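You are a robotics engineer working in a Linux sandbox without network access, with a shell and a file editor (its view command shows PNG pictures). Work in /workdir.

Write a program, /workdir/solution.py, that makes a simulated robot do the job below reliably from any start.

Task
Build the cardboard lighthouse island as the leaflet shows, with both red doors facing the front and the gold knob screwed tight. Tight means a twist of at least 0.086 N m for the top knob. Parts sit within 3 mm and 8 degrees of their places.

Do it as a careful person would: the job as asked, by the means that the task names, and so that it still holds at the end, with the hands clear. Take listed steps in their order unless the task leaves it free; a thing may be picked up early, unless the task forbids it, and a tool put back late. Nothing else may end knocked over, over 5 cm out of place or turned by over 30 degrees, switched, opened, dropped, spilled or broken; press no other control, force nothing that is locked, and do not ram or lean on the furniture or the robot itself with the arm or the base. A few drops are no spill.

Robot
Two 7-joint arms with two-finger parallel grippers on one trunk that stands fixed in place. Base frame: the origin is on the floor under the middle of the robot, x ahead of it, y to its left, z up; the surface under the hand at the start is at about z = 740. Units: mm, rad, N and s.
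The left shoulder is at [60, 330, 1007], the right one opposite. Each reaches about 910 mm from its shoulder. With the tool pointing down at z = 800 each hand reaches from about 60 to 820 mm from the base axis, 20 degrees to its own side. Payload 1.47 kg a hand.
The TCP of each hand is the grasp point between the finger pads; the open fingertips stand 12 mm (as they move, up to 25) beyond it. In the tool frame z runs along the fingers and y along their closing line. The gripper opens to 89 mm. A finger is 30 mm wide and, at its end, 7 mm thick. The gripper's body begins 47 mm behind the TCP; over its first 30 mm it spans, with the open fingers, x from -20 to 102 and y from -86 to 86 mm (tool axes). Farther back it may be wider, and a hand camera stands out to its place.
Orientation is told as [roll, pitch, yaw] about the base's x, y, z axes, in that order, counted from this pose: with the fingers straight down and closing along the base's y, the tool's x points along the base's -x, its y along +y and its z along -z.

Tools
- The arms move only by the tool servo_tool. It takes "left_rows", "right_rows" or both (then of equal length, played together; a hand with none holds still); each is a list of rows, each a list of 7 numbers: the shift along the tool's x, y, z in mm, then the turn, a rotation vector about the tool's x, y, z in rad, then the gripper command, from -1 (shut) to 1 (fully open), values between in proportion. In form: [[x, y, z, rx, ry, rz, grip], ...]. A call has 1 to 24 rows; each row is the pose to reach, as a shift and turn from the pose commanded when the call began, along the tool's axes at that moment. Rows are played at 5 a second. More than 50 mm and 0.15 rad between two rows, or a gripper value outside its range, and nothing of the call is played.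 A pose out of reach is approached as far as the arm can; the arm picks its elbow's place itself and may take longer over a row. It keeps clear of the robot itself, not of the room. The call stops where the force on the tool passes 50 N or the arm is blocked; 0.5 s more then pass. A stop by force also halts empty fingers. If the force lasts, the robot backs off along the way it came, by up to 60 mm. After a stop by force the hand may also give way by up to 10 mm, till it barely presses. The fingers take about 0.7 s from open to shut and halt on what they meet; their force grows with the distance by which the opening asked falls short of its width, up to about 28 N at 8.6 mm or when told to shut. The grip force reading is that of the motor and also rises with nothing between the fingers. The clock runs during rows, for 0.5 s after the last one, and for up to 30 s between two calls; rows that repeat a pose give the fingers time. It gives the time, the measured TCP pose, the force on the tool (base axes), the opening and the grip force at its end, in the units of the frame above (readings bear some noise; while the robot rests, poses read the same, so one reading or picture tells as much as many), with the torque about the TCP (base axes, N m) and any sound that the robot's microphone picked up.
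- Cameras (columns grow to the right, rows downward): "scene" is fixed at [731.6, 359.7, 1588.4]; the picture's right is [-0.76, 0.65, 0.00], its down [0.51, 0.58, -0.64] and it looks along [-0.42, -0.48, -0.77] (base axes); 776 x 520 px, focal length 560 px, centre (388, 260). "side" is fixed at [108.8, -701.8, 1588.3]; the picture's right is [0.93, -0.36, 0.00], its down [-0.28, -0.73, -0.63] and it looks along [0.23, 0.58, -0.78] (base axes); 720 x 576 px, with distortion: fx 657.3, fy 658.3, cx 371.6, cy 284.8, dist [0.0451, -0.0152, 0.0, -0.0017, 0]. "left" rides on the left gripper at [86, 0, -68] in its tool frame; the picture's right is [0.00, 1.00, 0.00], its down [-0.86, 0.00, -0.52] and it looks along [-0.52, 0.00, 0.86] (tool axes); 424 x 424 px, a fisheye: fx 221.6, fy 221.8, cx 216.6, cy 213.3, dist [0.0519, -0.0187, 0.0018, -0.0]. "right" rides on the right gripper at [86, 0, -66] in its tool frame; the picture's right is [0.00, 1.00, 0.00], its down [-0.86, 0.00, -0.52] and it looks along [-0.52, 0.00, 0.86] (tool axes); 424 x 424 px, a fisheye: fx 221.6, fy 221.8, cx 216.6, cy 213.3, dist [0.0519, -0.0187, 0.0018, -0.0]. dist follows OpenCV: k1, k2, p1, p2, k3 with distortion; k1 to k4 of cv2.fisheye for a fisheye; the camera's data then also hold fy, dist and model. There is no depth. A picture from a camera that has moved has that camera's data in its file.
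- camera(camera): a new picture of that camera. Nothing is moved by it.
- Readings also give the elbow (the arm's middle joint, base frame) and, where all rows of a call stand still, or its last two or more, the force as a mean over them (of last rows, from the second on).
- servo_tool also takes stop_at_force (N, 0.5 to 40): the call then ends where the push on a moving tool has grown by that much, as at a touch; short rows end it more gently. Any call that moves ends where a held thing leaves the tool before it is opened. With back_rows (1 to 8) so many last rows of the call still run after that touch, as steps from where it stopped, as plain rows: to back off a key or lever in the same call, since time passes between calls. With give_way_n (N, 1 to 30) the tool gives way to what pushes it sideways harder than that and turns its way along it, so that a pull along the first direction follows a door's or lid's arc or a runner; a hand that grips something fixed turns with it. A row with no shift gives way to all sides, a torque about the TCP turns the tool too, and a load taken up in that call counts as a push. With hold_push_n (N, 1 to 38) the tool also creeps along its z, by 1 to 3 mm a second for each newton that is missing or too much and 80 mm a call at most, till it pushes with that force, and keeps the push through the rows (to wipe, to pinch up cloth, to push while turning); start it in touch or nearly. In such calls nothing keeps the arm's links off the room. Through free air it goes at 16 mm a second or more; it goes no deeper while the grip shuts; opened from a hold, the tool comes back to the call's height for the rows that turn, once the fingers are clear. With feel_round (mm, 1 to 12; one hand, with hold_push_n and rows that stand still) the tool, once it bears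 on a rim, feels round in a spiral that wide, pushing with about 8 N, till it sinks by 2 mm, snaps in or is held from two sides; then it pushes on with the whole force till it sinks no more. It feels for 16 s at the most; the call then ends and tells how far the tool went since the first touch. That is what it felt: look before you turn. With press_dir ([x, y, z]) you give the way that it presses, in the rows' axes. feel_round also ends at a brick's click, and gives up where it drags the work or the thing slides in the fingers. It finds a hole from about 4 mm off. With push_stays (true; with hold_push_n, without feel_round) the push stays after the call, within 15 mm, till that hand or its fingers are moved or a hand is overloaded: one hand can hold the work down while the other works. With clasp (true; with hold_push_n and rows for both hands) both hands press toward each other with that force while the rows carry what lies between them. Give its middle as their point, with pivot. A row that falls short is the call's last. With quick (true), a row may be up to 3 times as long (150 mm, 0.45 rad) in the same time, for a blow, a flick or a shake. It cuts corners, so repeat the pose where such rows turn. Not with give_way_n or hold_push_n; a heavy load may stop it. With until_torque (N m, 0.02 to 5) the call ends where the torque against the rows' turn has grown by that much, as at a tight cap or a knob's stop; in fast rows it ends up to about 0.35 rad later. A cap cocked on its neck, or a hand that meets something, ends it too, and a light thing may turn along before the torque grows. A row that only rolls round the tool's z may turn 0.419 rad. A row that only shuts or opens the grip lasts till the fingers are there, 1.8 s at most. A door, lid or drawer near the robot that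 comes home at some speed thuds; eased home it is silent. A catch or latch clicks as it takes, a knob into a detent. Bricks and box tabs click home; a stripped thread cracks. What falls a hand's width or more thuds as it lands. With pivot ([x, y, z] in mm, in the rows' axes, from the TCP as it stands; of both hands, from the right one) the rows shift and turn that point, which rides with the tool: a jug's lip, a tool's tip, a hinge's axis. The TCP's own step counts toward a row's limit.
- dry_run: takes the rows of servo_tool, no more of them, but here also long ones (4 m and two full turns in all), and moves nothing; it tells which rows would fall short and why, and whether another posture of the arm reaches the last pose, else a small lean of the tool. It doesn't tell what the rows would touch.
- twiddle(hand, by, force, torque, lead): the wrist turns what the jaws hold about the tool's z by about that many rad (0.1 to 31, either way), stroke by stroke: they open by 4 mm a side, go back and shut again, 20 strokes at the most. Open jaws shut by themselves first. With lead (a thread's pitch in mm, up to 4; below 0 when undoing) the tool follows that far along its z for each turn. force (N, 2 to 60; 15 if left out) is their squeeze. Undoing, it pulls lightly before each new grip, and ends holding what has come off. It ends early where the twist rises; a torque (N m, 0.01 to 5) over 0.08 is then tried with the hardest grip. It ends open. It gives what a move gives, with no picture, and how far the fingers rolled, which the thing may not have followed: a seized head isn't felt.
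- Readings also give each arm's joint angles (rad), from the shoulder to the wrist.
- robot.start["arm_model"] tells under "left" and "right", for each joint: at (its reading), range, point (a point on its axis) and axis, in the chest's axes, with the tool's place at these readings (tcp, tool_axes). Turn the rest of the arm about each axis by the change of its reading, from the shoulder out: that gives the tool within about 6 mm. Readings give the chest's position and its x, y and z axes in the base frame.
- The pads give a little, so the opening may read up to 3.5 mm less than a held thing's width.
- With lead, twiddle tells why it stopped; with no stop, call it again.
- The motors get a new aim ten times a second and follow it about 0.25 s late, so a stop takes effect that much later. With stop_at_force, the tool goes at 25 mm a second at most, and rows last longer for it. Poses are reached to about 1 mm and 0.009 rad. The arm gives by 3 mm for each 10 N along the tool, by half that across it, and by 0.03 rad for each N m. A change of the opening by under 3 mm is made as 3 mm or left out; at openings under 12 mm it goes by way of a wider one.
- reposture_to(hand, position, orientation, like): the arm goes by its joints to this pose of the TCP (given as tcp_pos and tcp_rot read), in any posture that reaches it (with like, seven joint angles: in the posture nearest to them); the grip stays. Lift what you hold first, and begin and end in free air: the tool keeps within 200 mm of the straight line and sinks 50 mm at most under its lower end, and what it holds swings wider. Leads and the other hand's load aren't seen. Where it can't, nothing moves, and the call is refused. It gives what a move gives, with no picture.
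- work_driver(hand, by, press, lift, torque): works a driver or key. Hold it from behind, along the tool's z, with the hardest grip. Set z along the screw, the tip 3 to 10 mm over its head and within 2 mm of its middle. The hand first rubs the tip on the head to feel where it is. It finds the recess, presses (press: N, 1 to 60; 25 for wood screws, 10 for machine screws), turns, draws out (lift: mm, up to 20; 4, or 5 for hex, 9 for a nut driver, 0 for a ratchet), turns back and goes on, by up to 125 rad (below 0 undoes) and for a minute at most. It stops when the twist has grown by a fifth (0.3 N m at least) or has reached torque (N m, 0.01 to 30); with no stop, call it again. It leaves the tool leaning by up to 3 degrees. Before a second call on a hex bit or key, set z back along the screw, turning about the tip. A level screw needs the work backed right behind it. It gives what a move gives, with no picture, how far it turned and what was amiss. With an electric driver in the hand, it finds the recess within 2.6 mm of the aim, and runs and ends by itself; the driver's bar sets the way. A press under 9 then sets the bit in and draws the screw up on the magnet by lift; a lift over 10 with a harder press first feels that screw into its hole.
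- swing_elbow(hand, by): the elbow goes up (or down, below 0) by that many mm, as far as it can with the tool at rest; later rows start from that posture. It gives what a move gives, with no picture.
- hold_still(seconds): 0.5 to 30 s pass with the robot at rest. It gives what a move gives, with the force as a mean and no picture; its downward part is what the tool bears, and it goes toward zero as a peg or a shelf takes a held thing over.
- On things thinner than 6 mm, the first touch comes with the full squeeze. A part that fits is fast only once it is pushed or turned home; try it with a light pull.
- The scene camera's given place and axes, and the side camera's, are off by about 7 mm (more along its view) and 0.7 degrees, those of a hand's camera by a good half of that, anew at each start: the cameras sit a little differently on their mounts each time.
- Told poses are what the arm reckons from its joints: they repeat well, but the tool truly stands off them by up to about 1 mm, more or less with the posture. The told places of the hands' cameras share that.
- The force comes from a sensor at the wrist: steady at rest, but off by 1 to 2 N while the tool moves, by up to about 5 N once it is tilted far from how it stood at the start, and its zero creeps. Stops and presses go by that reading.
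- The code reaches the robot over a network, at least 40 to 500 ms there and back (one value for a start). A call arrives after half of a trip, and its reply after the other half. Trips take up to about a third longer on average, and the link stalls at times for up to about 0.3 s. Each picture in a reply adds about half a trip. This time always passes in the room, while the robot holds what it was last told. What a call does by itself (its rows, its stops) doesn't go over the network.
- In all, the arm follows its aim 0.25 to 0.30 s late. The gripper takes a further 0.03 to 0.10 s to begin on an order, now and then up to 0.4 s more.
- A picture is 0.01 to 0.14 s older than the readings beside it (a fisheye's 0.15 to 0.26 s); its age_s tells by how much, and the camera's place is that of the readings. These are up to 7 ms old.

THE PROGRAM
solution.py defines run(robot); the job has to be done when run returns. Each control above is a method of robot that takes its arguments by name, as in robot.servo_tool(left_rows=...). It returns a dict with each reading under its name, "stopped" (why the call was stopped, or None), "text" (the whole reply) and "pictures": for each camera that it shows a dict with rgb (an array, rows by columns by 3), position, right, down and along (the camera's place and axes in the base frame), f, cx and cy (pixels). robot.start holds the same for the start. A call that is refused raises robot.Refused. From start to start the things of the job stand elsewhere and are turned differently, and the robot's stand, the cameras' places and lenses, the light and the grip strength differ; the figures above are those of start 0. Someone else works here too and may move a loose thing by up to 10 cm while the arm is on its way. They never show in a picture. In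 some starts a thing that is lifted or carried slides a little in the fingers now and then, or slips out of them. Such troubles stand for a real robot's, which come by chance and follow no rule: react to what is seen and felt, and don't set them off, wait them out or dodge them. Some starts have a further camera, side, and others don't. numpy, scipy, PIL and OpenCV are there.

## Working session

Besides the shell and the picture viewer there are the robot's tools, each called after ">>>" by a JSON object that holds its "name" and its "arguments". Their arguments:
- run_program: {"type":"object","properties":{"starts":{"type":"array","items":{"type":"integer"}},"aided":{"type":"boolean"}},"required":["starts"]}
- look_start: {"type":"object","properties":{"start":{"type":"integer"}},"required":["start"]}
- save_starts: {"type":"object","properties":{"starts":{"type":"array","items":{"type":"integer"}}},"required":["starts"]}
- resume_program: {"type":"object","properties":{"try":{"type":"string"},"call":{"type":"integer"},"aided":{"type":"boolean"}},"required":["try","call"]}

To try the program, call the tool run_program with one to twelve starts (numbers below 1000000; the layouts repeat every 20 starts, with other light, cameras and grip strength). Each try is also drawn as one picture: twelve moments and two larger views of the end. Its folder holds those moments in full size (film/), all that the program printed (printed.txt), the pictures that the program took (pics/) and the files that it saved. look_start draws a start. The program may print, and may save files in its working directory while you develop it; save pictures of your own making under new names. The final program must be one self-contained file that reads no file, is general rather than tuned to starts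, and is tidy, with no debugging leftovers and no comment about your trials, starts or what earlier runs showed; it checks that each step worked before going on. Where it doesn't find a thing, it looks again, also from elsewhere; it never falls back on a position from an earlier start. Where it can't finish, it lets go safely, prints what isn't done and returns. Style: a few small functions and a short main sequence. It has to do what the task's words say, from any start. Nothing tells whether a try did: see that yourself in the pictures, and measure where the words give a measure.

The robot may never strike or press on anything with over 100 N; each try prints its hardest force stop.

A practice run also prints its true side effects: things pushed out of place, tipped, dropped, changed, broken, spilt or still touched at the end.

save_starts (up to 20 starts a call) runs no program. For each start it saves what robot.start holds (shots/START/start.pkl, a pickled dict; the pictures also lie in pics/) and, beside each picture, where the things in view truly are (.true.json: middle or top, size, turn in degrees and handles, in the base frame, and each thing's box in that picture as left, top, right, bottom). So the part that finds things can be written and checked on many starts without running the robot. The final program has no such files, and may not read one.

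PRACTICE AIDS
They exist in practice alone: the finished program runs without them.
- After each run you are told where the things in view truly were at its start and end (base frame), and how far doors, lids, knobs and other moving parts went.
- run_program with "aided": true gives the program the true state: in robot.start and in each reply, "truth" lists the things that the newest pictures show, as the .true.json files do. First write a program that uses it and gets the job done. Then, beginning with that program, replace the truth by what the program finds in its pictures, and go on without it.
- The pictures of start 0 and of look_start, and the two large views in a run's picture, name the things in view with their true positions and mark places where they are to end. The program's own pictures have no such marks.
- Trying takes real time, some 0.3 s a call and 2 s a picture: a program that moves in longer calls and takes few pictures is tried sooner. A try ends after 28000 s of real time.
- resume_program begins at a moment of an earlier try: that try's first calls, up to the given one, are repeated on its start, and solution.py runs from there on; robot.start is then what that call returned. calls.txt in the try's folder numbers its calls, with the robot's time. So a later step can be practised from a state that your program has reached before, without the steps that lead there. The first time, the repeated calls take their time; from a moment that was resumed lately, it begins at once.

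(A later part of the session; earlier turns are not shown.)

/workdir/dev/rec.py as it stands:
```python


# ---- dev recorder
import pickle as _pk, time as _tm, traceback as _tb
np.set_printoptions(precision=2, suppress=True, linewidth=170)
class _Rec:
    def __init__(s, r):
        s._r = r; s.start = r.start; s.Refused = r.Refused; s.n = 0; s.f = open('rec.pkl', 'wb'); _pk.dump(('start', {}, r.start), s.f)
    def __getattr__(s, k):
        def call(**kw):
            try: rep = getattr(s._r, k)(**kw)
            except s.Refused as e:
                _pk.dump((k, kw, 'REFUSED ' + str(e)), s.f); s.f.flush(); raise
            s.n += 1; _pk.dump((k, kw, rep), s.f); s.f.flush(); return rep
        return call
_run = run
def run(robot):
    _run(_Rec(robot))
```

```bash
cd /workdir; ls; ls dev dev/src runs; cat dev/build.py; nproc; free -g
```

```text
dev
pics
runs
shots
solution.py
start0
v
dev:
base.pkl
base2.pkl
basic.py
build.py
exp.py
geo.py
m1.py
m2.py
m3.py
m4.py
m5.py
m6.py
m7.py
meas.py
rec.py
sol.py
src
t_survey.py

dev/src:
10_geo.py
20_kit.py
30_view.py
50_hand.py

runs:
002_start3
003_start0
004_start0
005_start0
006_start0
007_start0
010_start0
010_start10
010_start12
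#!/usr/bin/env python3
# build.py [extra.py ...] : dev build (with recorder and LOG lines); build.py final : clean build
import glob,sys,re,os
os.chdir('/workdir/dev')
src=''.join(open(f).read() for f in sorted(glob.glob('src/*.py')))
open('sol.py','w').write(src)
if sys.argv[1:]==['final']:
    src=''.join(l for l in src.splitlines(True) if not l.rstrip().endswith('#LOG'))
else:
    src+=''.join('\n\n'+open(f).read() for f in sys.argv[1:])+open('rec.py').read()
open('../solution.py','w').write(src); compile(src,'solution.py','exec'); print(len(src.splitlines()),'lines')
2
               total        used        free      shared  buff/cache   available
Mem:               3           0           3           0           0           3
Swap:              0           0           0
```

```bash
cd /workdir/dev; for f in src/*.py; do echo "=== $f"; cat $f; done
```

```text
=== src/10_geo.py
import functools

import cv2
import numpy as np
from scipy.spatial import ConvexHull
from scipy.spatial.transform import Rotation

# ---------------------------------------------------------------- frames (4 x 4, mm)

DEG = np.pi / 180
norm = np.linalg.norm
inv = np.linalg.inv


def frame(shift=(0, 0, 0), turn=(0, 0, 0)):
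    T = np.eye(4)
    T[:3, :3] = cv2.Rodrigues(np.array(turn, float))[0]
    T[:3, 3] = shift
    return T


def spin(angle):
    return frame(turn=(0, 0, angle))


def up(height):
    return frame((0, 0, height))


def apply(T, points):
    return np.asarray(points) @ T[:3, :3].T + T[:3, 3]


def turn_of(T):
    return Rotation.from_matrix(T[:3, :3]).as_rotvec()


def yaw_of(T):
    return np.arctan2(T[1, 0], T[0, 0])


def tilt_of(T):
    return np.arccos(np.clip(T[2, 2], -1, 1))


def wrap(angle):
    return (angle + np.pi) % (2 * np.pi) - np.pi


def unit(v):
    return v / np.maximum(norm(v, axis=-1, keepdims=True), 1e-9)


DOWN = frame(turn=(0, np.pi, 0))

# ---------------------------------------------------------------- shapes


class Solid:
    """A convex body, kept as its faces' planes and its edges."""

    def __init__(self, corners, colour=None):
        hull = ConvexHull(corners)
        self.colour = colour
        self.corners = hull.points[hull.vertices]
        self.middle = (self.corners.min(0) + self.corners.max(0)) / 2
        self.radius = norm(self.corners - self.middle, axis=1).max()
        self.planes = hull.equations[np.unique(hull.equations.round(4), axis=0, return_index=True)[1]]
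        face, k = np.nonzero(hull.neighbors > np.arange(len(hull.neighbors))[:, None])
        sides = hull.equations[np.stack([face, hull.neighbors[face, k]], 1)]
        ends = hull.points[np.stack([hull.simplices[face, (k + 1) % 3], hull.simplices[face, (k + 2) % 3]], 1)]
        cosine = (sides[:, 0, :3] * sides[:, 1, :3]).sum(1)
        real = cosine < 0.99999
        self.ends, self.sides, self.sharp = ends[real], sides[real], cosine[real] < 0.5

    def edges_seen(self, eye):
        facing = self.sides @ np.append(eye, 1) > 0
        return self.ends[(facing[:, 0] != facing[:, 1]) | (facing[:, 0] & self.sharp)]

    def hides(self, points, eye):
        """Which points have this body between them and the eye."""
        rays = eye - points
        along = np.clip(((self.middle - points) * rays).sum(1) / (rays * rays).sum(1), 0, 1)
        near = norm(points + along[:, None] * rays - self.middle, axis=1) < self.radius
        depth = points[near] @ self.planes[:, :3].T + self.planes[:, 3] + 0.05
        rate = rays[near] @ self.planes[:, :3].T
        crossing = -depth / np.where(abs(rate) < 1e-9, 1e-9, rate)
        enter = np.where(rate < -1e-9, crossing, 0).max(1, initial=0)
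        near[near] = enter < np.where(rate >= -1e-9, crossing, 1).min(1, initial=1)
        return near

    def distance(self, points):
        """A lower bound of the points' distances; below zero inside."""
        return (points @ self.planes[:, :3].T + self.planes[:, 3]).max(1)


def ring(radius, z, at=(0, 0), count=36):
    angles = np.arange(count) * 2 * np.pi / count
    radius *= 2 / (1 + np.cos(np.pi / count))
    return np.c_[at[0] + radius * np.cos(angles), at[1] + radius * np.sin(angles), np.full(count, float(z))]


def turned(profile, colour, at=(0, 0)):
    """A round body from (diameter, z) pairs."""
    count = 36 if max(d for d, _ in profile) > 12 else 16
    return Solid(np.vstack([ring(d / 2, z, at, count) for d, z in profile]), colour)


def disc(diameter, bottom, top, colour, at=(0, 0)):
    return turned([(diameter, bottom), (diameter, top)], colour, at)


def prism(polygon, bottom, top, colour=None):
    return Solid([(x, y, z) for x, y in polygon for z in (bottom, top)], colour)


def box(xs, ys, zs, colour=None):
    return prism([(x, y) for x in xs for y in ys], *zs, colour)


class Shape:
    """Solids and the rims of the holes (x, y, z, diameter) in their tops."""

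    def __init__(self, solids, holes=()):
        self.solids, self.holes = solids, holes
        self.corners = np.vstack([s.corners for s in solids])
        self.middle = (self.corners.min(0) + self.corners.max(0)) / 2
        rims = [ring(d / 2, z, (x, y), 16) for x, y, z, d in holes]
        self.rims = [np.stack([r, np.roll(r, 1, 0)], 1) for r in rims]

    def hides(self, points, eye):
        return np.any([s.hides(points, eye) for s in self.solids], 0)

    def distance(self, points):
        return np.min([s.distance(points) for s in self.solids], 0)

    def outline(self, eye, spacing):
        """Evenly spaced points on the edges that the eye sees, and the edges' directions."""
        ends = np.vstack([s.edges_seen(eye) for s in self.solids] + self.rims)
        lengths = norm(ends[:, 1] - ends[:, 0], axis=1)
        total = np.cumsum(lengths)
        marks = np.arange(spacing / 2, total[-1], spacing)
        i = np.searchsorted(total, marks)
        directions = (ends[i, 1] - ends[i, 0]) / lengths[i, None]
        points = ends[i, 1] - directions * (total[i] - marks)[:, None]
        seen = ~self.hides(points, eye)
        return points[seen], directions[seen]
=== src/20_kit.py


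# ---------------------------------------------------------------- the kit
# A part's frame lies in the middle of its underside, z up, a door facing -x.
# The board's frame lies on the mat under the middle of the sea, x away from the front.


def peg(diameter, bottom, top, colour, at):
    tip = [(diameter * np.cos(a), top + diameter / 2 * (np.sin(a) - 1)) for a in (0, 0.6, 1.2)]
    return turned([(diameter, bottom)] + tip, colour, at)


def tiers(colour, steps, bottom=0):
    """Discs on top of each other from (diameter, top) pairs."""
    bottoms = [bottom] + [top for _, top in steps]
    return [disc(diameter, z, top, colour) for (diameter, top), z in zip(steps, bottoms)]


def bored(colour, steps, bore=10.6):
    return Shape(tiers(colour, steps), [(0, 0, steps[-1][1], bore)])


SEA, ISLAND, ROD_TOP = 20, 32, 207
ROD, BUOY_PEG, MOORING, PLOT = (30, 62), (-66, 95), (-58, -78), (52, -36)
COTTAGE_PEGS, BOAT_PEGS = [(52, -21), (52, -51)], [(-58, -62), (-58, -94)]
TREE_HOLES = [(-26, 18), (-6, -36)]
SHORE = [(84, 70), (58, 108), (10, 112), (-22, 92), (-44, 50), (-50, 12), (-36, -30), (-12, -66), (28, -92),
         (66, -88), (84, -60)]
MAT = (-205, 355), (-360, 360)
TABLE_GUESS, MAT_THICKNESS = 740, 9

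BASE = Shape([box((-89.6, 89.6), (-124.5, 124.5), (3.3, SEA), 'blue'), prism(SHORE, SEA, ISLAND, 'green'),
              turned([(10, ISLAND), (10, 192), (6.5, 194.5)], 'wood', ROD), peg(6, 194.5, ROD_TOP, 'yellow', ROD),
              peg(5.8, SEA, 47.5, 'wood', BUOY_PEG)]
             + [peg(6, ISLAND, 84, 'wood', at) for at in COTTAGE_PEGS]
             + [peg(4.6, SEA, 32, 'wood', at) for at in BOAT_PEGS],
             [(*at, ISLAND, 6.3) for at in TREE_HOLES])
HOLDER = Shape([box((90, 130), (-335, -175), (0, 22), 'wood')])
LEAFLET = Shape([Solid([(x, y, z) for y in (-210, 210) for x, z in ((152, 0), (305, 265), (325, 0))], 'white')])

HULL = [(x * i, y * j) for x, y in ((0, 30), (9, 22), (13, 10)) for i in (1, -1) for j in (1, -1)]
SHAPES = {
    'tower foot': bored('grey', [(58, 20)]),
    'large white drum': bored('white', [(53, 16)]),
    'large red drum': bored('red', [(49, 16)]),
    'middle white drum': bored('white', [(45, 16)]),
    'middle red drum': bored('red', [(41, 16)]),
    'small white drum': bored('white', [(37, 16)]),
    'small red drum': bored('red', [(33, 16)]),
    'gallery disc': bored('black', [(52, 12)]),
    'lantern drum': bored('yellow', [(30, 20)]),
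    'tower roof': bored('red', [(42, 8), (32, 12), (22, 16)]),
    'gold knob': Shape([disc(15.8, 0, 11.5, 'yellow'),
                        turned([(21, 11.5), (24.5, 13.7), (24.5, 22.8), (21.6, 25.5), (12, 27.4)], 'yellow')]),
    'buoy': bored('yellow', [(24, 12), (16, 20)], 6.6),
    'boat': Shape([prism(HULL, 0, 16, 'orange')], [(0, -16, 16, 5.5), (0, 0, 16, 6.4), (0, 16, 16, 5.5)]),
    'cottage': Shape([box((-17, 17), (-24, 24), (0, 24), 'white')], [(0, y, 24, 6.6) for y in (-15, 15)]),
    'sail': Shape([disc(6, 0, 72, 'wood'), Solid([(x, y, z) for x in (-0.5, 0.5) for y, z in
                                                  ((-2, 22.7), (-31.5, 22.7), (-8, 66.8), (-2, 66.8))], 'white')]),
    'cottage roof': Shape([box((-x, x), (-27, 27), zs, 'orange') for x, zs in
                           ((21, (0, 8)), (15, (8, 12)), (9, (12, 16)))], [(0, y, 16, 6.6) for y in (-15, 15)]),
    'fir tree': Shape([disc(5.8, 0, 20, 'wood')] + tiers('green', [(32, 32), (25, 40), (18, 48), (10, 56)], 20)),
    'chimney pot': bored('black', [(15, 16)], 6.6),
}

# ---------------------------------------------------------------- the hand (tool frame)

OPEN = 88.9


def fingertip(opening):
    """How far the fingertips stand beyond the TCP."""
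    return np.interp(opening, [0, 22, 45, 67, OPEN], [24.4, 25.2, 23.8, 19.6, 12])


@functools.lru_cache(None)
def fingers(opening):
    gap, tip = opening / 2, fingertip(opening)
    knuckle = 54 + 0.42 * opening, -34 - 0.3 * opening
    link = [(gap, tip - 42), (gap + 14, tip - 40), knuckle, (knuckle[0], knuckle[1] - 14), (30, -70), (gap / 2, -47)]
    return [solid for s in (1, -1) for solid in (
        box((-15, 15), (s * gap, s * (gap + 7.8)), (tip - 12, tip)),
        box((-15, 15), (s * gap, s * (gap + 13.5)), (tip - 43, tip - 10)),
        Solid([(x, s * y, z) for x in (-14, 14) for y, z in link]))]


PALM = Solid([(x, y, z) for y in (-54, 54) for x, z in ((-24, -47), (32, -47), (38, -160), (-38, -160))])
BEHIND_PALM = [box((-57, -30), (-19, 19), (-123, -80)), disc(100, -200, -150, None), disc(130, -290, -200, None),
               Solid([(x, y, z) for y in (-17, 17) for x, z in ((70, -76), (99, -64), (112, -88), (35, -132), (32, -112))])]
OPEN_PADS = Shape([box((-14.9, 14.4), (s * 44.6, s * 52.3), (-3, 11)) for s in (1, -1)])
=== src/30_view.py


# ---------------------------------------------------------------- pictures and edge fitting


def camera_frame(picture):
    u, _, v = np.linalg.svd(np.array([picture['right'], picture['down'], picture['along']], float).T)
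    T = frame(picture['position'])
    T[:3, :3] = u @ v
    return T


def sample(image, pixels):
    pixels = np.asarray(pixels, np.float32)
    rows = pixels.reshape(len(pixels), -1, 2)
    return cv2.remap(image, rows, None, cv2.INTER_LINEAR).reshape(pixels.shape[:-1] + image.shape[2:])


class View:
    """A hand camera's picture with the poses of the tool and the camera."""

    def __init__(self, picture, tool, mount, opening):
        self.lens = {key: picture[key] for key in ('f', 'fy', 'cx', 'cy', 'dist')}
        self.rgb = picture['rgb'].astype(np.float32)
        self.tool, self.camera = tool, tool @ mount
        self.screens = [(Shape(fingers(round(opening)) + [PALM]), tool)]
        red, green, blue = np.moveaxis(self.rgb, -1, 0)
        contrast = np.dstack([(red + green + blue) / 3, (red - green) * 1.2, (blue - (red + green) / 2) * 1.2])
        self.contrast = cv2.resize(contrast, None, fx=2, fy=2, interpolation=cv2.INTER_CUBIC)

    def project(self, points):
        """Pixels of points given in the camera's frame."""
        lens, k = self.lens, self.lens['dist']
        off_axis = np.hypot(points[..., 0], points[..., 1]) + 1e-9
        angle = np.arctan2(off_axis, points[..., 2]).clip(0, 1.6)
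        bent = angle * (1 + k[0] * angle ** 2 + k[1] * angle ** 4 + k[2] * angle ** 6 + k[3] * angle ** 8)
        return points[..., :2] * (bent / off_axis)[..., None] * (lens['f'], lens['fy']) + (lens['cx'], lens['cy'])

    def pixels(self, points):
        return self.project(apply(inv(self.camera), points))

    def sees(self, points, screens=()):
        """Which points lie in the picture, hidden neither by the hand nor by (shape, pose) screens."""
        pixels, size = self.pixels(points), np.array(self.rgb.shape[1::-1])
        seen = (norm(pixels - size / 2, axis=1) < 0.53 * size[0]) & ((pixels > 4) & (pixels < size - 5)).all(1)
        for shape, pose in [*self.screens, *screens]:
            back = inv(pose)
            seen[seen] = ~shape.hides(apply(back, points[seen]), apply(back, self.camera[:3, 3]))
        return seen

    def edges(self, pixels, normals, reach):
        """The offset (px) and strength of the likeliest edge along each normal."""
        steps = np.arange(-reach - 1, reach + 1.01, 0.25)
        line = pixels[:, None] + steps[:, None] * normals[:, None]
        along = (normals[:, ::-1] * (1, -1))[:, None]
        profile = sum(sample(self.contrast, (line + a * along) * 2 + 0.5) for a in (-0.8, 0, 0.8)) / 3
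        slope, steps = norm(profile[:, 6:] - profile[:, :-6], axis=-1), steps[4:-4]
        peaks = (slope[:, 1:-1] >= slope[:, :-2]) & (slope[:, 1:-1] >= slope[:, 2:])
        merit = peaks * slope[:, 1:-1] * np.exp(-(steps / reach) ** 2)
        best, row = merit.argmax(1), np.arange(len(pixels))
        a, b, c = (slope[row, best + i] for i in range(3))
        fine = np.clip(0.5 * (a - c) / np.minimum(a - 2 * b + c, -1e-6), -1, 1)
        return steps[best] + 0.25 * fine, b * peaks[row, best]


def match_outline(view, shape, to_camera, screens, reach):
    """A shape's visible outline points, the picture's edges next to them, the normals and weights."""
    eye = inv(to_camera)[:3, 3]
    distance = norm(eye - shape.corners.mean(0))
    points, directions = shape.outline(eye, max(distance / 130, np.ptp(shape.corners, axis=0).max() / 90))
    if screens is not None:
        seen = view.sees(apply(view.camera @ to_camera, points), screens)
        points, directions = points[seen], directions[seen]
    if not len(points):
        return points, np.zeros((0, 2)), np.zeros((0, 2)), np.zeros(0), np.zeros(0)
    pixels = view.project(apply(to_camera, points))
    tangents = view.project(apply(to_camera, points + 0.2 * directions)) - pixels
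    normals = unit(tangents)[:, ::-1] * (1, -1)
    offsets, strengths = view.edges(pixels, normals, reach)
    return points, pixels + offsets[:, None] * normals, normals, np.clip((strengths - 3) / 18, 0, 1), offsets


def fit(sights, placing, sigma, reaches):
    """Fits parameters with prior 0 +- sigma to the edges in (view, shape, screens) sights.

    placing(parameters) gives each shape's pose in its camera's frame. Returns the parameters and the share of
    the outlines that lies on edges."""
    sigma = np.asarray(sigma, float)
    x = np.zeros(len(sigma))

    def misses(at):
        return np.concatenate([((view.project(apply(T, m[0])) - m[1]) * m[2]).sum(1)
                               for (view, _, _), T, m in zip(sights, placing(at * sigma), matches)])

    for reach in reaches:
        matches = [match_outline(view, shape, T, screens, reach)
                   for (view, shape, screens), T in zip(sights, placing(x * sigma))]
        trust, miss = np.concatenate([m[3] for m in matches]), misses(x)
        if len(miss) < 10:
            return x * sigma, 0.0
        slopes = np.stack([misses(x + step) - miss for step in 1e-3 * np.eye(len(x))], 1) / 1e-3
        step = np.zeros(len(x))
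        for _ in range(6):
            weights = trust / (1 + ((miss + slopes @ step) / (0.25 * reach)) ** 2) / (0.4 * reach) ** 2
            step = -np.linalg.solve(slopes.T @ (slopes * weights[:, None]) + np.eye(len(x)),
                                    slopes.T @ (weights * miss) + x)
        x += step
    return x * sigma, np.mean(np.sqrt(trust) * np.exp(-((miss + slopes @ step) / 0.7) ** 2))


def fit_pose(views, shape, pose, sigma, reaches, screens=(), axes=None):
    """Refines a pose by three shifts and three turns about the shape's middle, along the given frame's axes."""
    pivot = frame() if axes is None else axes.copy()
    pivot[:3, 3] = apply(pose, shape.middle)
    before, after = [inv(view.camera) @ pivot for view in views], inv(pivot) @ pose

    def placing(x):
        moved = frame(x[:3], x[3:]) @ after
        return [T @ moved for T in before]

    x, support = fit([(view, shape, screens) for view in views], placing, sigma, reaches)
    return pivot @ frame(x[:3], x[3:]) @ after, support


def grid(xs, ys, z, step):
    x, y = np.meshgrid(np.arange(*xs, step), np.arange(*ys, step), indexing='ij')
    return np.dstack([x, y, np.full(x.shape, float(z))])


def spot_base(view):
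    """The board's rough pose from the blue sea and the green island in it, or None."""
    step = 3
    plane = grid((50, 950), (-600, 600), TABLE_GUESS + MAT_THICKNESS + SEA, step)
    red, green, blue = np.moveaxis(sample(view.rgb, view.pixels(plane)) + 8, -1, 0)
    sea, land = (blue > 1.5 * red) & (blue > 1.1 * green), (green > 1.3 * red) & (green > 1.1 * blue)
    both = cv2.morphologyEx((sea | land).astype(np.uint8), cv2.MORPH_CLOSE, np.ones((3, 3)))
    count, labels = cv2.connectedComponents(cv2.morphologyEx(both, cv2.MORPH_OPEN, np.ones((5, 5))))
    worth = [min((sea & (labels == i)).sum(), (land & (labels == i)).sum()) for i in range(1, count)]
    if max(worth, default=0) * step ** 2 < 8000:
        return None
    patch = labels == 1 + np.argmax(worth)
    middle, size, angle = cv2.minAreaRect(plane[patch & sea][:, :2].astype(np.float32))
    if abs(max(size) - 249) > 30 or abs(min(size) - 179) > 25:
        return None
    yaw = angle * DEG + (np.pi / 2 if size[0] > size[1] else 0)
    if (plane[patch & land][:, :2].mean(0) - middle) @ (np.cos(yaw), np.sin(yaw)) < 0:
        yaw += np.pi
    return frame((*middle, TABLE_GUESS + MAT_THICKNESS), (0, 0, wrap(yaw)))


def fit_mount(views, mount):
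    """The camera's true place on the hand and the board's pose, from views turned about the tool's z, or None."""
    spotted = [(view, spot_base(view)) for view in views]
    found = [(view, fit_pose([view], BASE, pose, [8, 8, 8, 0.005, 0.005, 0.03], (7, 5, 3, 2))[0])
             for view, pose in spotted if pose is not None]
    if len(found) < 3:
        return None
    terms = np.vstack([np.c_[np.eye(3), -view.tool[:3, :2]] for view, _ in found])
    rough = np.linalg.lstsq(terms, np.concatenate([pose[:3, 3] for _, pose in found]), rcond=None)[0]
    board = frame(rough[:3], (0, 0, yaw_of(found[0][1])))

    def pads_support(shift):
        matches = [match_outline(view, OPEN_PADS, inv(frame(shift) @ mount), None, 2) for view in views]
        return sum(np.mean(m[3] * np.exp(-m[4] ** 2)) for m in matches)

    shift = max(((*rough[3:], z) for z in np.arange(-22, 22, 0.5)), key=pads_support)
    mount, board = frame(shift) @ mount, up(-shift[2]) @ board

    def placing(x):
        to_camera, pose = inv(mount @ frame(x[:3], x[3:6])), board @ frame(x[6:9], x[9:])
        return [to_camera @ inv(view.tool) @ pose for view in views] + [to_camera] * len(views)

    for view in views:
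        view.camera = view.tool @ mount
    sights = [(view, BASE, ()) for view in views] + [(view, OPEN_PADS, None) for view in views]
    x, support = fit(sights, placing, [3] * 3 + [0.01] * 3 + [3] * 3 + [0.002, 0.002, 0.02], (4, 3, 2, 1.5, 1.5))
    mount = mount @ frame(x[:3], x[3:6])
    for view in views:
        view.camera = view.tool @ mount
    return (mount, board @ frame(x[6:9], x[9:])) if support > 0.4 else None
=== src/50_hand.py


# ---------------------------------------------------------------- moving a hand


class Trouble(Exception):
    """A step that went wrong and may be tried again."""


def tool_at(position, yaw):
    return frame(position, (0, 0, yaw)) @ DOWN


def split_lean(tool):
    """A tool's orientation as a yaw and a lean (rotation vector) from straight down."""
    axis = np.cross((0, 0, -1), tool[:3, 2])
    lean = unit(axis) * np.arctan2(norm(axis), -tool[2, 2])
    return yaw_of(frame(turn=-lean) @ tool @ DOWN), lean


class Hand:
    def __init__(self, robot, name):
        self.robot, self.name, self.side = robot, name, 1 if name == 'left' else -1
        self.shoulder = np.array([60, 330 * self.side, 1007])
        self.reply, self.bias = robot.start, np.zeros(3)
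        self.asked = self.opening
        self.told_mount = self.mount = inv(self.pose) @ camera_frame(robot.start['pictures'][name])

    @property
    def opening(self):
        return self.reply[self.name + '_grip_width']

    @property
    def pose(self):
        T = frame(self.reply[self.name + '_tcp_pos'] + self.bias)
        T[:3, :3] = Rotation.from_euler('xyz', self.reply[self.name + '_tcp_rot']).as_matrix()
        return T @ DOWN

    def bearing(self, position):
        return np.arctan2(position[1] - self.shoulder[1], position[0] - self.shoulder[0])

    def wound(self, tool):
        """How far the last joint is wound from its one end (0) toward the other (two pi)."""
        return self.side * (split_lean(tool)[0] - self.bearing(tool[:3, 3])) % (2 * np.pi)

    def yaw_for(self, position, wound):
        return self.bearing(position) + self.side * wound

    def path(self, start, end, step):
        """Poses along a straight line; the yaw takes the way round that the last joint allows."""
        (yaw0, lean0), (yaw1, lean1) = split_lean(start), split_lean(end)
        turn = wrap(yaw1 - yaw0)
        if abs(turn) > 0.3:
            wound = self.wound(start)
            if abs(wound - np.pi) > 2.4:
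                joint = self.reply[self.name + '_joint angles'][6]
                wound = np.pi + joint + wrap(wound - np.pi - joint)
            allowed = self.yaw_for(end[:3, 3], self.wound(end)) - self.yaw_for(start[:3, 3], wound)
            turn = allowed + wrap(turn - allowed)
        shift = end[:3, 3] - start[:3, 3]
        count = int(max(norm(shift) / step, (abs(turn) + norm(lean1 - lean0)) / 0.14)) + 1
        return [frame(start[:3, 3] + f * shift, lean0 + f * (lean1 - lean0)) @ spin(yaw0 + f * turn) @ DOWN
                for f in np.arange(1, count + 1) / count]

    def rows(self, poses, start):
        grip = float(np.clip(2 * self.asked / OPEN - 1, -1, 1))
        steps = [inv(start) @ pose for pose in poses]
        return [[*map(float, T[:3, 3]), *map(float, turn_of(T)), grip] for T in steps]

    def play(self, poses, **options):
        """Goes through the poses; tells whether it got to the last without a stop."""
        start = self.pose
        for i in range(0, len(poses), 22):
            self.reply = self.robot.servo_tool(**{self.name + '_rows': self.rows(poses[i:i + 22], start)}, **options)
            if self.reply['stopped']:
                return False
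            start = poses[i:i + 22][-1]
        return True

    def move(self, *waypoints, opening=None, step=45):
        if opening is not None:
            self.asked = opening
        poses = [self.pose]
        for waypoint in waypoints:
            poses += self.path(poses[-1], waypoint, step)
        if not self.play(poses[1:] + poses[-1:]):
            raise Trouble(f"the {self.name} hand was {self.reply['stopped']}")

    def picture(self):
        return self.robot.camera(camera=self.name)['pictures'][self.name]

    def look(self):
        picture = self.picture()
        tool = camera_frame(picture) @ inv(self.told_mount)
        self.bias = self.bias + tool[:3, 3] - self.pose[:3, 3]
        return View(picture, tool, self.mount, self.opening)

    def calibrate(self, position):
        """Looks at the base three times, turned about the tool's z; returns the board's pose and the views."""
        pictures, mounts = [], []
        for wound in np.array([60, 180, 300]) * DEG:
            self.move(tool_at(position, self.yaw_for(position, wound)), opening=OPEN)
            pictures.append(self.picture())
            mounts.append(inv(self.pose) @ camera_frame(pictures[-1]))
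        told = mounts[0] @ frame(turn=np.mean([turn_of(inv(mounts[0]) @ T) for T in mounts], 0))
        told[:3, 3] = np.mean([T[:3, 3] for T in mounts], 0)
        views = [View(p, camera_frame(p) @ inv(told), told, OPEN) for p in pictures]
        found = fit_mount(views, told)
        if found is None:
            raise Trouble(f"the {self.name} camera doesn't see the base well")
        self.told_mount, self.mount = told, found[0]
        return found[1], views
```

```bash
cd /workdir/dev; cat t_survey.py rec.py; echo; echo ==== ; cat meas.py; echo ====; cat geo.py
```

```text
def run(robot):
    import pickle
    hands=[Hand(robot,'left'),Hand(robot,'right')]
    park=lambda h: h.move(tool_at((250,420*h.side,1060),h.side*1.2))
    b=None
    for h in hands:
        b=b if b is not None else spot_base(View(robot.start['pictures'][h.name],h.pose,h.mount,OPEN))
    print('spot',None if b is None else b[:3,3])
    if b is None: b=frame((480,-60,749))
    park(hands[1]); out={}
    for h in hands:
        s=h.side
        try:
            board,views=h.calibrate(apply(b,(-20,30*s,250)))
        except Trouble as e:
            print(e); park(h); continue
        b=board
        print(h.name,board[:3,3],turn_of(board)*1000,(inv(h.told_mount)@h.mount)[:3,3])
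        for p,w in (((-110,190*s,235),270),((-60,300*s,235),25),((130,280*s,235),25),((60,330*s,235),180)):
            p=apply(b,p); h.move(tool_at(p,h.yaw_for(p,w*DEG))); views.append(h.look())
        out[h.name]=(board,[(dict(v.lens,rgb=v.rgb.astype(np.uint8)),v.tool,h.mount) for v in views]); park(h)
    pickle.dump(out,open('survey.pkl','wb'))


# ---- dev recorder
import pickle as _pk, time as _tm, traceback as _tb
np.set_printoptions(precision=2, suppress=True, linewidth=170)
class _Rec:
    def __init__(s, r):
        s._r = r; s.start = r.start; s.Refused = r.Refused; s.n = 0; s.f = open('rec.pkl', 'wb'); _pk.dump(('start', {}, r.start), s.f)
    def __getattr__(s, k):
        def call(**kw):
            try: rep = getattr(s._r, k)(**kw)
            except s.Refused as e:
                _pk.dump((k, kw, 'REFUSED ' + str(e)), s.f); s.f.flush(); raise
            s.n += 1; _pk.dump((k, kw, rep), s.f); s.f.flush(); return rep
        return call
_run = run
def run(robot):
    _run(_Rec(robot))

====
# measuring tool: geometry and mount by edge fitting with free shape parameters
import sys; sys.path.insert(0,'/workdir/dev')
exec(open('/workdir/dev/src/10_geo.py').read())
import geo,pickle
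from scipy.optimize import least_squares
def campose(p):
    A=np.array([p['right'],p['down'],p['along']],float).T; u,_,v=np.linalg.svd(A)
    T=np.eye(4);T[:3,:3]=u@v;T[:3,3]=p['position'];return T
def proj(p,c):
    r=np.hypot(c[...,0],c[...,1]); th=np.arctan2(r,c[...,2]); k=p['dist']
    td=th*(1+k[0]*th**2+k[1]*th**4+k[2]*th**6); s=td/np.maximum(r,1e-9)
    return np.stack([p['f']*c[...,0]*s+p['cx'],p['fy']*c[...,1]*s+p['cy']],-1)
def feat(p):
    if 'F' not in p:
        r,g,b=np.moveaxis(p['rgb'].astype(np.float32),-1,0)
        p['F']=np.dstack([(r+g+b)/3,(r-g)*1.2,(b-(r+g)/2)*1.2])
    return p['F']
def search(p,uv,n,R,sig):
    t=np.arange(-R-1,R+1.01,0.25); tg=n[:,::-1]*[1,-1]
    prof=0
    for a in (-0.8,0,0.8):
        q=(uv[:,None]+t[None,:,None]*n[:,None]+a*tg[:,None]).astype(np.float32)
        prof=prof+cv2.remap(feat(p),q[...,0],q[...,1],cv2.INTER_CUBIC)/3
    g=norm(prof[:,6:]-prof[:,:-6],axis=-1); t=t[3:-3]
    pk=(g[:,1:-1]>=g[:,:-2])&(g[:,1:-1]>=g[:,2:])
    sc=pk*g[:,1:-1]*np.exp(-0.5*(t[1:-1]/sig)**2); i=sc.argmax(1)+1; k=np.arange(len(i))
    a,b,c=g[k,i-1],g[k,i],g[k,i+1]
    return t[i]+0.25*np.clip(0.5*(a-c)/np.minimum(a-2*b+c,-1e-6),-1,1), np.where(sc.max(1)>0,b,0)
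def fingers(w):
    tip=np.interp(w,[0,22,44.7,66.8,88.9],[24.4,25.2,23.8,19.6,12])
    S=[]
    for s in (-1,1):
        S+=[box((-17,17),(s*(w/2-1.5),s*(w/2+16)),(tip-45,tip+2)),Solid([(x,s*y,z) for x in (-17,17) for y,z in ((w/2-2,tip-40),(w/2+20,tip-34),(10,-50),(w/2*0.8+54,tip-60),(w/2*0.8+54,tip-80))])]
    return Shape(S+[box((-30,32),(-56,56),(-160,-45))])
def mfit(views,scene,x0,sig,ranges=(6,4,3,2,1.5,1.5),verbose=True,step=3):
    """scene(x,view)->list of (shape,T_cam_from_shape); finite differences through rebuilt outlines"""
    keys=list(x0); x=dict(x0); free=[k for k in keys if sig.get(k,sig['*'])>0]; S=np.array([sig.get(k,sig['*']) for k in free])
    for R in ranges:
        obs=[]
        for p in views:
            items=scene(x,p)
            for j,(sh,T) in enumerate(items):
                eye=inv(T)[:3,3]
                # per-edge samples so that they can be rebuilt
                lst=[]
                for si,s in enumerate(sh.solids):
                    for e in s.edges_seen(eye): lst.append((si,e))
                for hi,r in enumerate(sh.rims):
                    for e in r: lst.append((-1-hi,e))
                pts=[];dirs=[];own=[]
                for si,e in lst:
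                    L=norm(proj(p,apply(T,e[0]))-proj(p,apply(T,e[1]))); m=max(1,int(L/step))
                    src=sh.solids[si].raw if si>=0 else sh.rims[-1-si][:,0]
                    a,b=[norm(src-q,axis=1).argmin() for q in e]
                    for f in (np.arange(m)+.5)/m: own.append((si,a,b,f)); pts.append(e[0]*(1-f)+e[1]*f); dirs.append(unit(e[1]-e[0]))
                pts=np.array(pts);dirs=np.array(dirs);own=np.array(own)
                ok=~sh.hides(pts,eye); c=apply(T,pts)
                for jj,(s2,T2) in enumerate(items):
                    if jj!=j: ok&=~s2.hides(apply(inv(T2),c),inv(T2)[:3,3])
                if p.get('w') is not None: ok&=~p.setdefault('fs',fingers(p['w'])).hides(apply(p['mount'],c),p['mount'][:3,3])
                uv=proj(p,c); ok&=(norm(uv-[p['cx'],p['cy']],axis=1)<215)&(uv.min(1)>6)&(uv.max(1)<417)
                if not ok.any(): continue
                n=unit(proj(p,apply(T,pts+dirs*0.2))-uv)[:,::-1]*[1,-1]
                uv,n,own=uv[ok],n[ok],own[ok]
                t,g=search(p,uv,n,R,R*0.7)
                obs.append((p,j,own,uv+t[:,None]*n,n,np.minimum(g/25,1)*(g>6)))
        def res(x):
            out=[];cache={}
            for p,j,own,tg,n,w in obs:
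                if id(p) not in cache: cache[id(p)]=scene(x,p)
                sh,T=cache[id(p)][j]; P=np.zeros((len(own),3))
                for si in np.unique(own[:,0]).astype(int):
                    m=own[:,0]==si; src=sh.solids[si].raw if si>=0 else sh.rims[-1-si][:,0]
                    f=own[m,3:4]; P[m]=src[own[m,1].astype(int)]*(1-f)+src[own[m,2].astype(int)]*f
                out.append(((proj(p,apply(T,P))-tg)*n).sum(1))
            return np.concatenate(out)
        w0=np.concatenate([o[5] for o in obs]); r=res(x)
        J=np.stack([(res({**x,k:x[k]+s*1e-3})-r)/1e-3 for k,s in zip(free,S)],1)
        d=np.zeros(len(free)); pr=np.array([x[k]-x0[k] for k in free])/S
        for _ in range(8):
            e=r+J@d; w=w0/(1+(e/(R*0.22))**2)/0.5**2
            H=J.T@(J*w[:,None])+np.eye(len(free)); d=-np.linalg.solve(H,J.T@(w*r)+pr)
        for k,v in zip(free,d*S): x[k]+=v
    sd=np.sqrt(np.diag(inv(H)))*S
    if verbose: print('n',len(e),'med|e|',np.median(abs(e[w0>0])).round(3)); print(' '.join(f'{k}={x[k]:.{4 if s<0.02 else 2}f}({s:.2f})' for k,s in zip(free,sd)))
    return x,obs
_i=Solid.__init__
def _init(self,c,colour=None): _i(self,c,colour); self.raw=np.array(c,float)
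Solid.__init__=_init
def draw(p,items,z=4,crop=None):
    im=cv2.resize(p['rgb'],None,fx=z,fy=z,interpolation=cv2.INTER_CUBIC); al=[]
    for sh,T in items:
        pts,_=sh.outline(inv(T)[:3,3],max(1.2,norm(T[:3,3])/110)); uv=(proj(p,apply(T,pts))+.5)*z-.5; al.append(uv)
        for u in uv: cv2.circle(im,tuple(np.round(u).astype(int)),1,(255,0,255),-1)
    if crop:
        al=np.vstack(al);c=np.clip(((al.min(0)+al.max(0))/2).astype(int),crop//2,424*z-crop//2); im=im[c[1]-crop//2:c[1]+crop//2,c[0]-crop//2:c[0]+crop//2]
    return im
def load(f,w=88.9):
    p=pickle.load(open(f,'rb')); p['T']=campose(p); t,R=p['tool']; Tt=np.eye(4);Tt[:3,:3]=R;Tt[:3,3]=t
    p['mount']=inv(Tt)@p['T']; p['w']=w; return p
def dmount(x,m):
    # correction in the tool frame, about the camera's place
    D=frame((0,0,0),(x['a'],x['b'],x['c'])); M=m.copy(); M[:3,:3]=D[:3,:3]@m[:3,:3]; M[:3,3]+=[x['u'],x['v'],x['w']]; return inv(m)@M
====
import numpy as np, cv2, pickle, json, glob
from scipy.spatial.transform import Rotation as Rot
R0=np.diag([-1.,1,-1])
def axes(p): return np.array([p['right'],p['down'],p['along']],float)
def project(p,X):
    X=np.asarray(X,float); c=(X-np.asarray(p['position']))@axes(p).T
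    f,fy=p['f'],p.get('fy',p['f'])
    if p.get('model')=='fisheye':
        r=np.hypot(c[...,0],c[...,1]); th=np.arctan2(r,c[...,2]); k=p['dist']
        td=th*(1+k[0]*th**2+k[1]*th**4+k[2]*th**6+k[3]*th**8); s=td/np.maximum(r,1e-9)
        x,y=c[...,0]*s,c[...,1]*s
    else:
        x,y=c[...,0]/c[...,2],c[...,1]/c[...,2]
        if 'dist' in p:
            k1,k2,p1,p2,k3=p['dist']; r2=x*x+y*y; g=1+k1*r2+k2*r2**2+k3*r2**3
            x,y=x*g+2*p1*x*y+p2*(r2+2*x*x), y*g+p1*(r2+2*y*y)+2*p2*x*y
    return np.stack([f*x+p['cx'],fy*y+p['cy']],-1)
def ray(p,uv):
    uv=np.asarray(uv,float); x=(uv[...,0]-p['cx'])/p['f']; y=(uv[...,1]-p['cy'])/p.get('fy',p['f'])
    if p.get('model')=='fisheye':
        td=np.hypot(x,y); th=td.copy(); k=p['dist']
        for _ in range(12): th=td/(1+k[0]*th**2+k[1]*th**4+k[2]*th**6+k[3]*th**8)
        s=np.sin(th)/np.maximum(td,1e-9); d=np.stack([x*s,y*s,np.cos(th)],-1)
    else:
        if 'dist' in p:
            k1,k2,p1,p2,k3=p['dist']; a,b=x,y
            for _ in range(10):
                r2=a*a+b*b; g=1+k1*r2+k2*r2**2+k3*r2**3
                a,b=(x-2*p1*a*b-p2*(r2+2*a*a))/g,(y-p1*(r2+2*b*b)-2*p2*a*b)/g
            x,y=a,b
        d=np.stack([x,y,np.ones_like(x)],-1); d/=np.linalg.norm(d,axis=-1,keepdims=True)
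    return d@axes(p)
def onz(p,uv,z):
    d=ray(p,uv); o=np.asarray(p['position']); return o+d*((z-o[2])/d[...,2:3])
def tri(obs):
    A=np.zeros((3,3));b=np.zeros(3)
    for p,uv in obs:
        d=ray(p,uv);M=np.eye(3)-np.outer(d,d);A+=M;b+=M@np.asarray(p['position'])
    return np.linalg.solve(A,b)
def start(s): return pickle.load(open(f'/workdir/shots/{s}/start.pkl','rb'))
def loadpic(f):
    p=json.load(open(f[:-4]+'.json')); p['rgb']=cv2.imread(f)[:,:,::-1].copy(); return p
def warp(p,o,ex,ey,w,h,interp=cv2.INTER_CUBIC):
    g=np.asarray(o,float)+np.arange(w)[None,:,None]*np.asarray(ex,float)+np.arange(h)[:,None,None]*np.asarray(ey,float)
    uv=project(p,g).astype(np.float32); return cv2.remap(p['rgb'],uv[...,0],uv[...,1],interp)
def save(f,rgb): cv2.imwrite(f,np.ascontiguousarray(rgb[:,:,::-1]))
```

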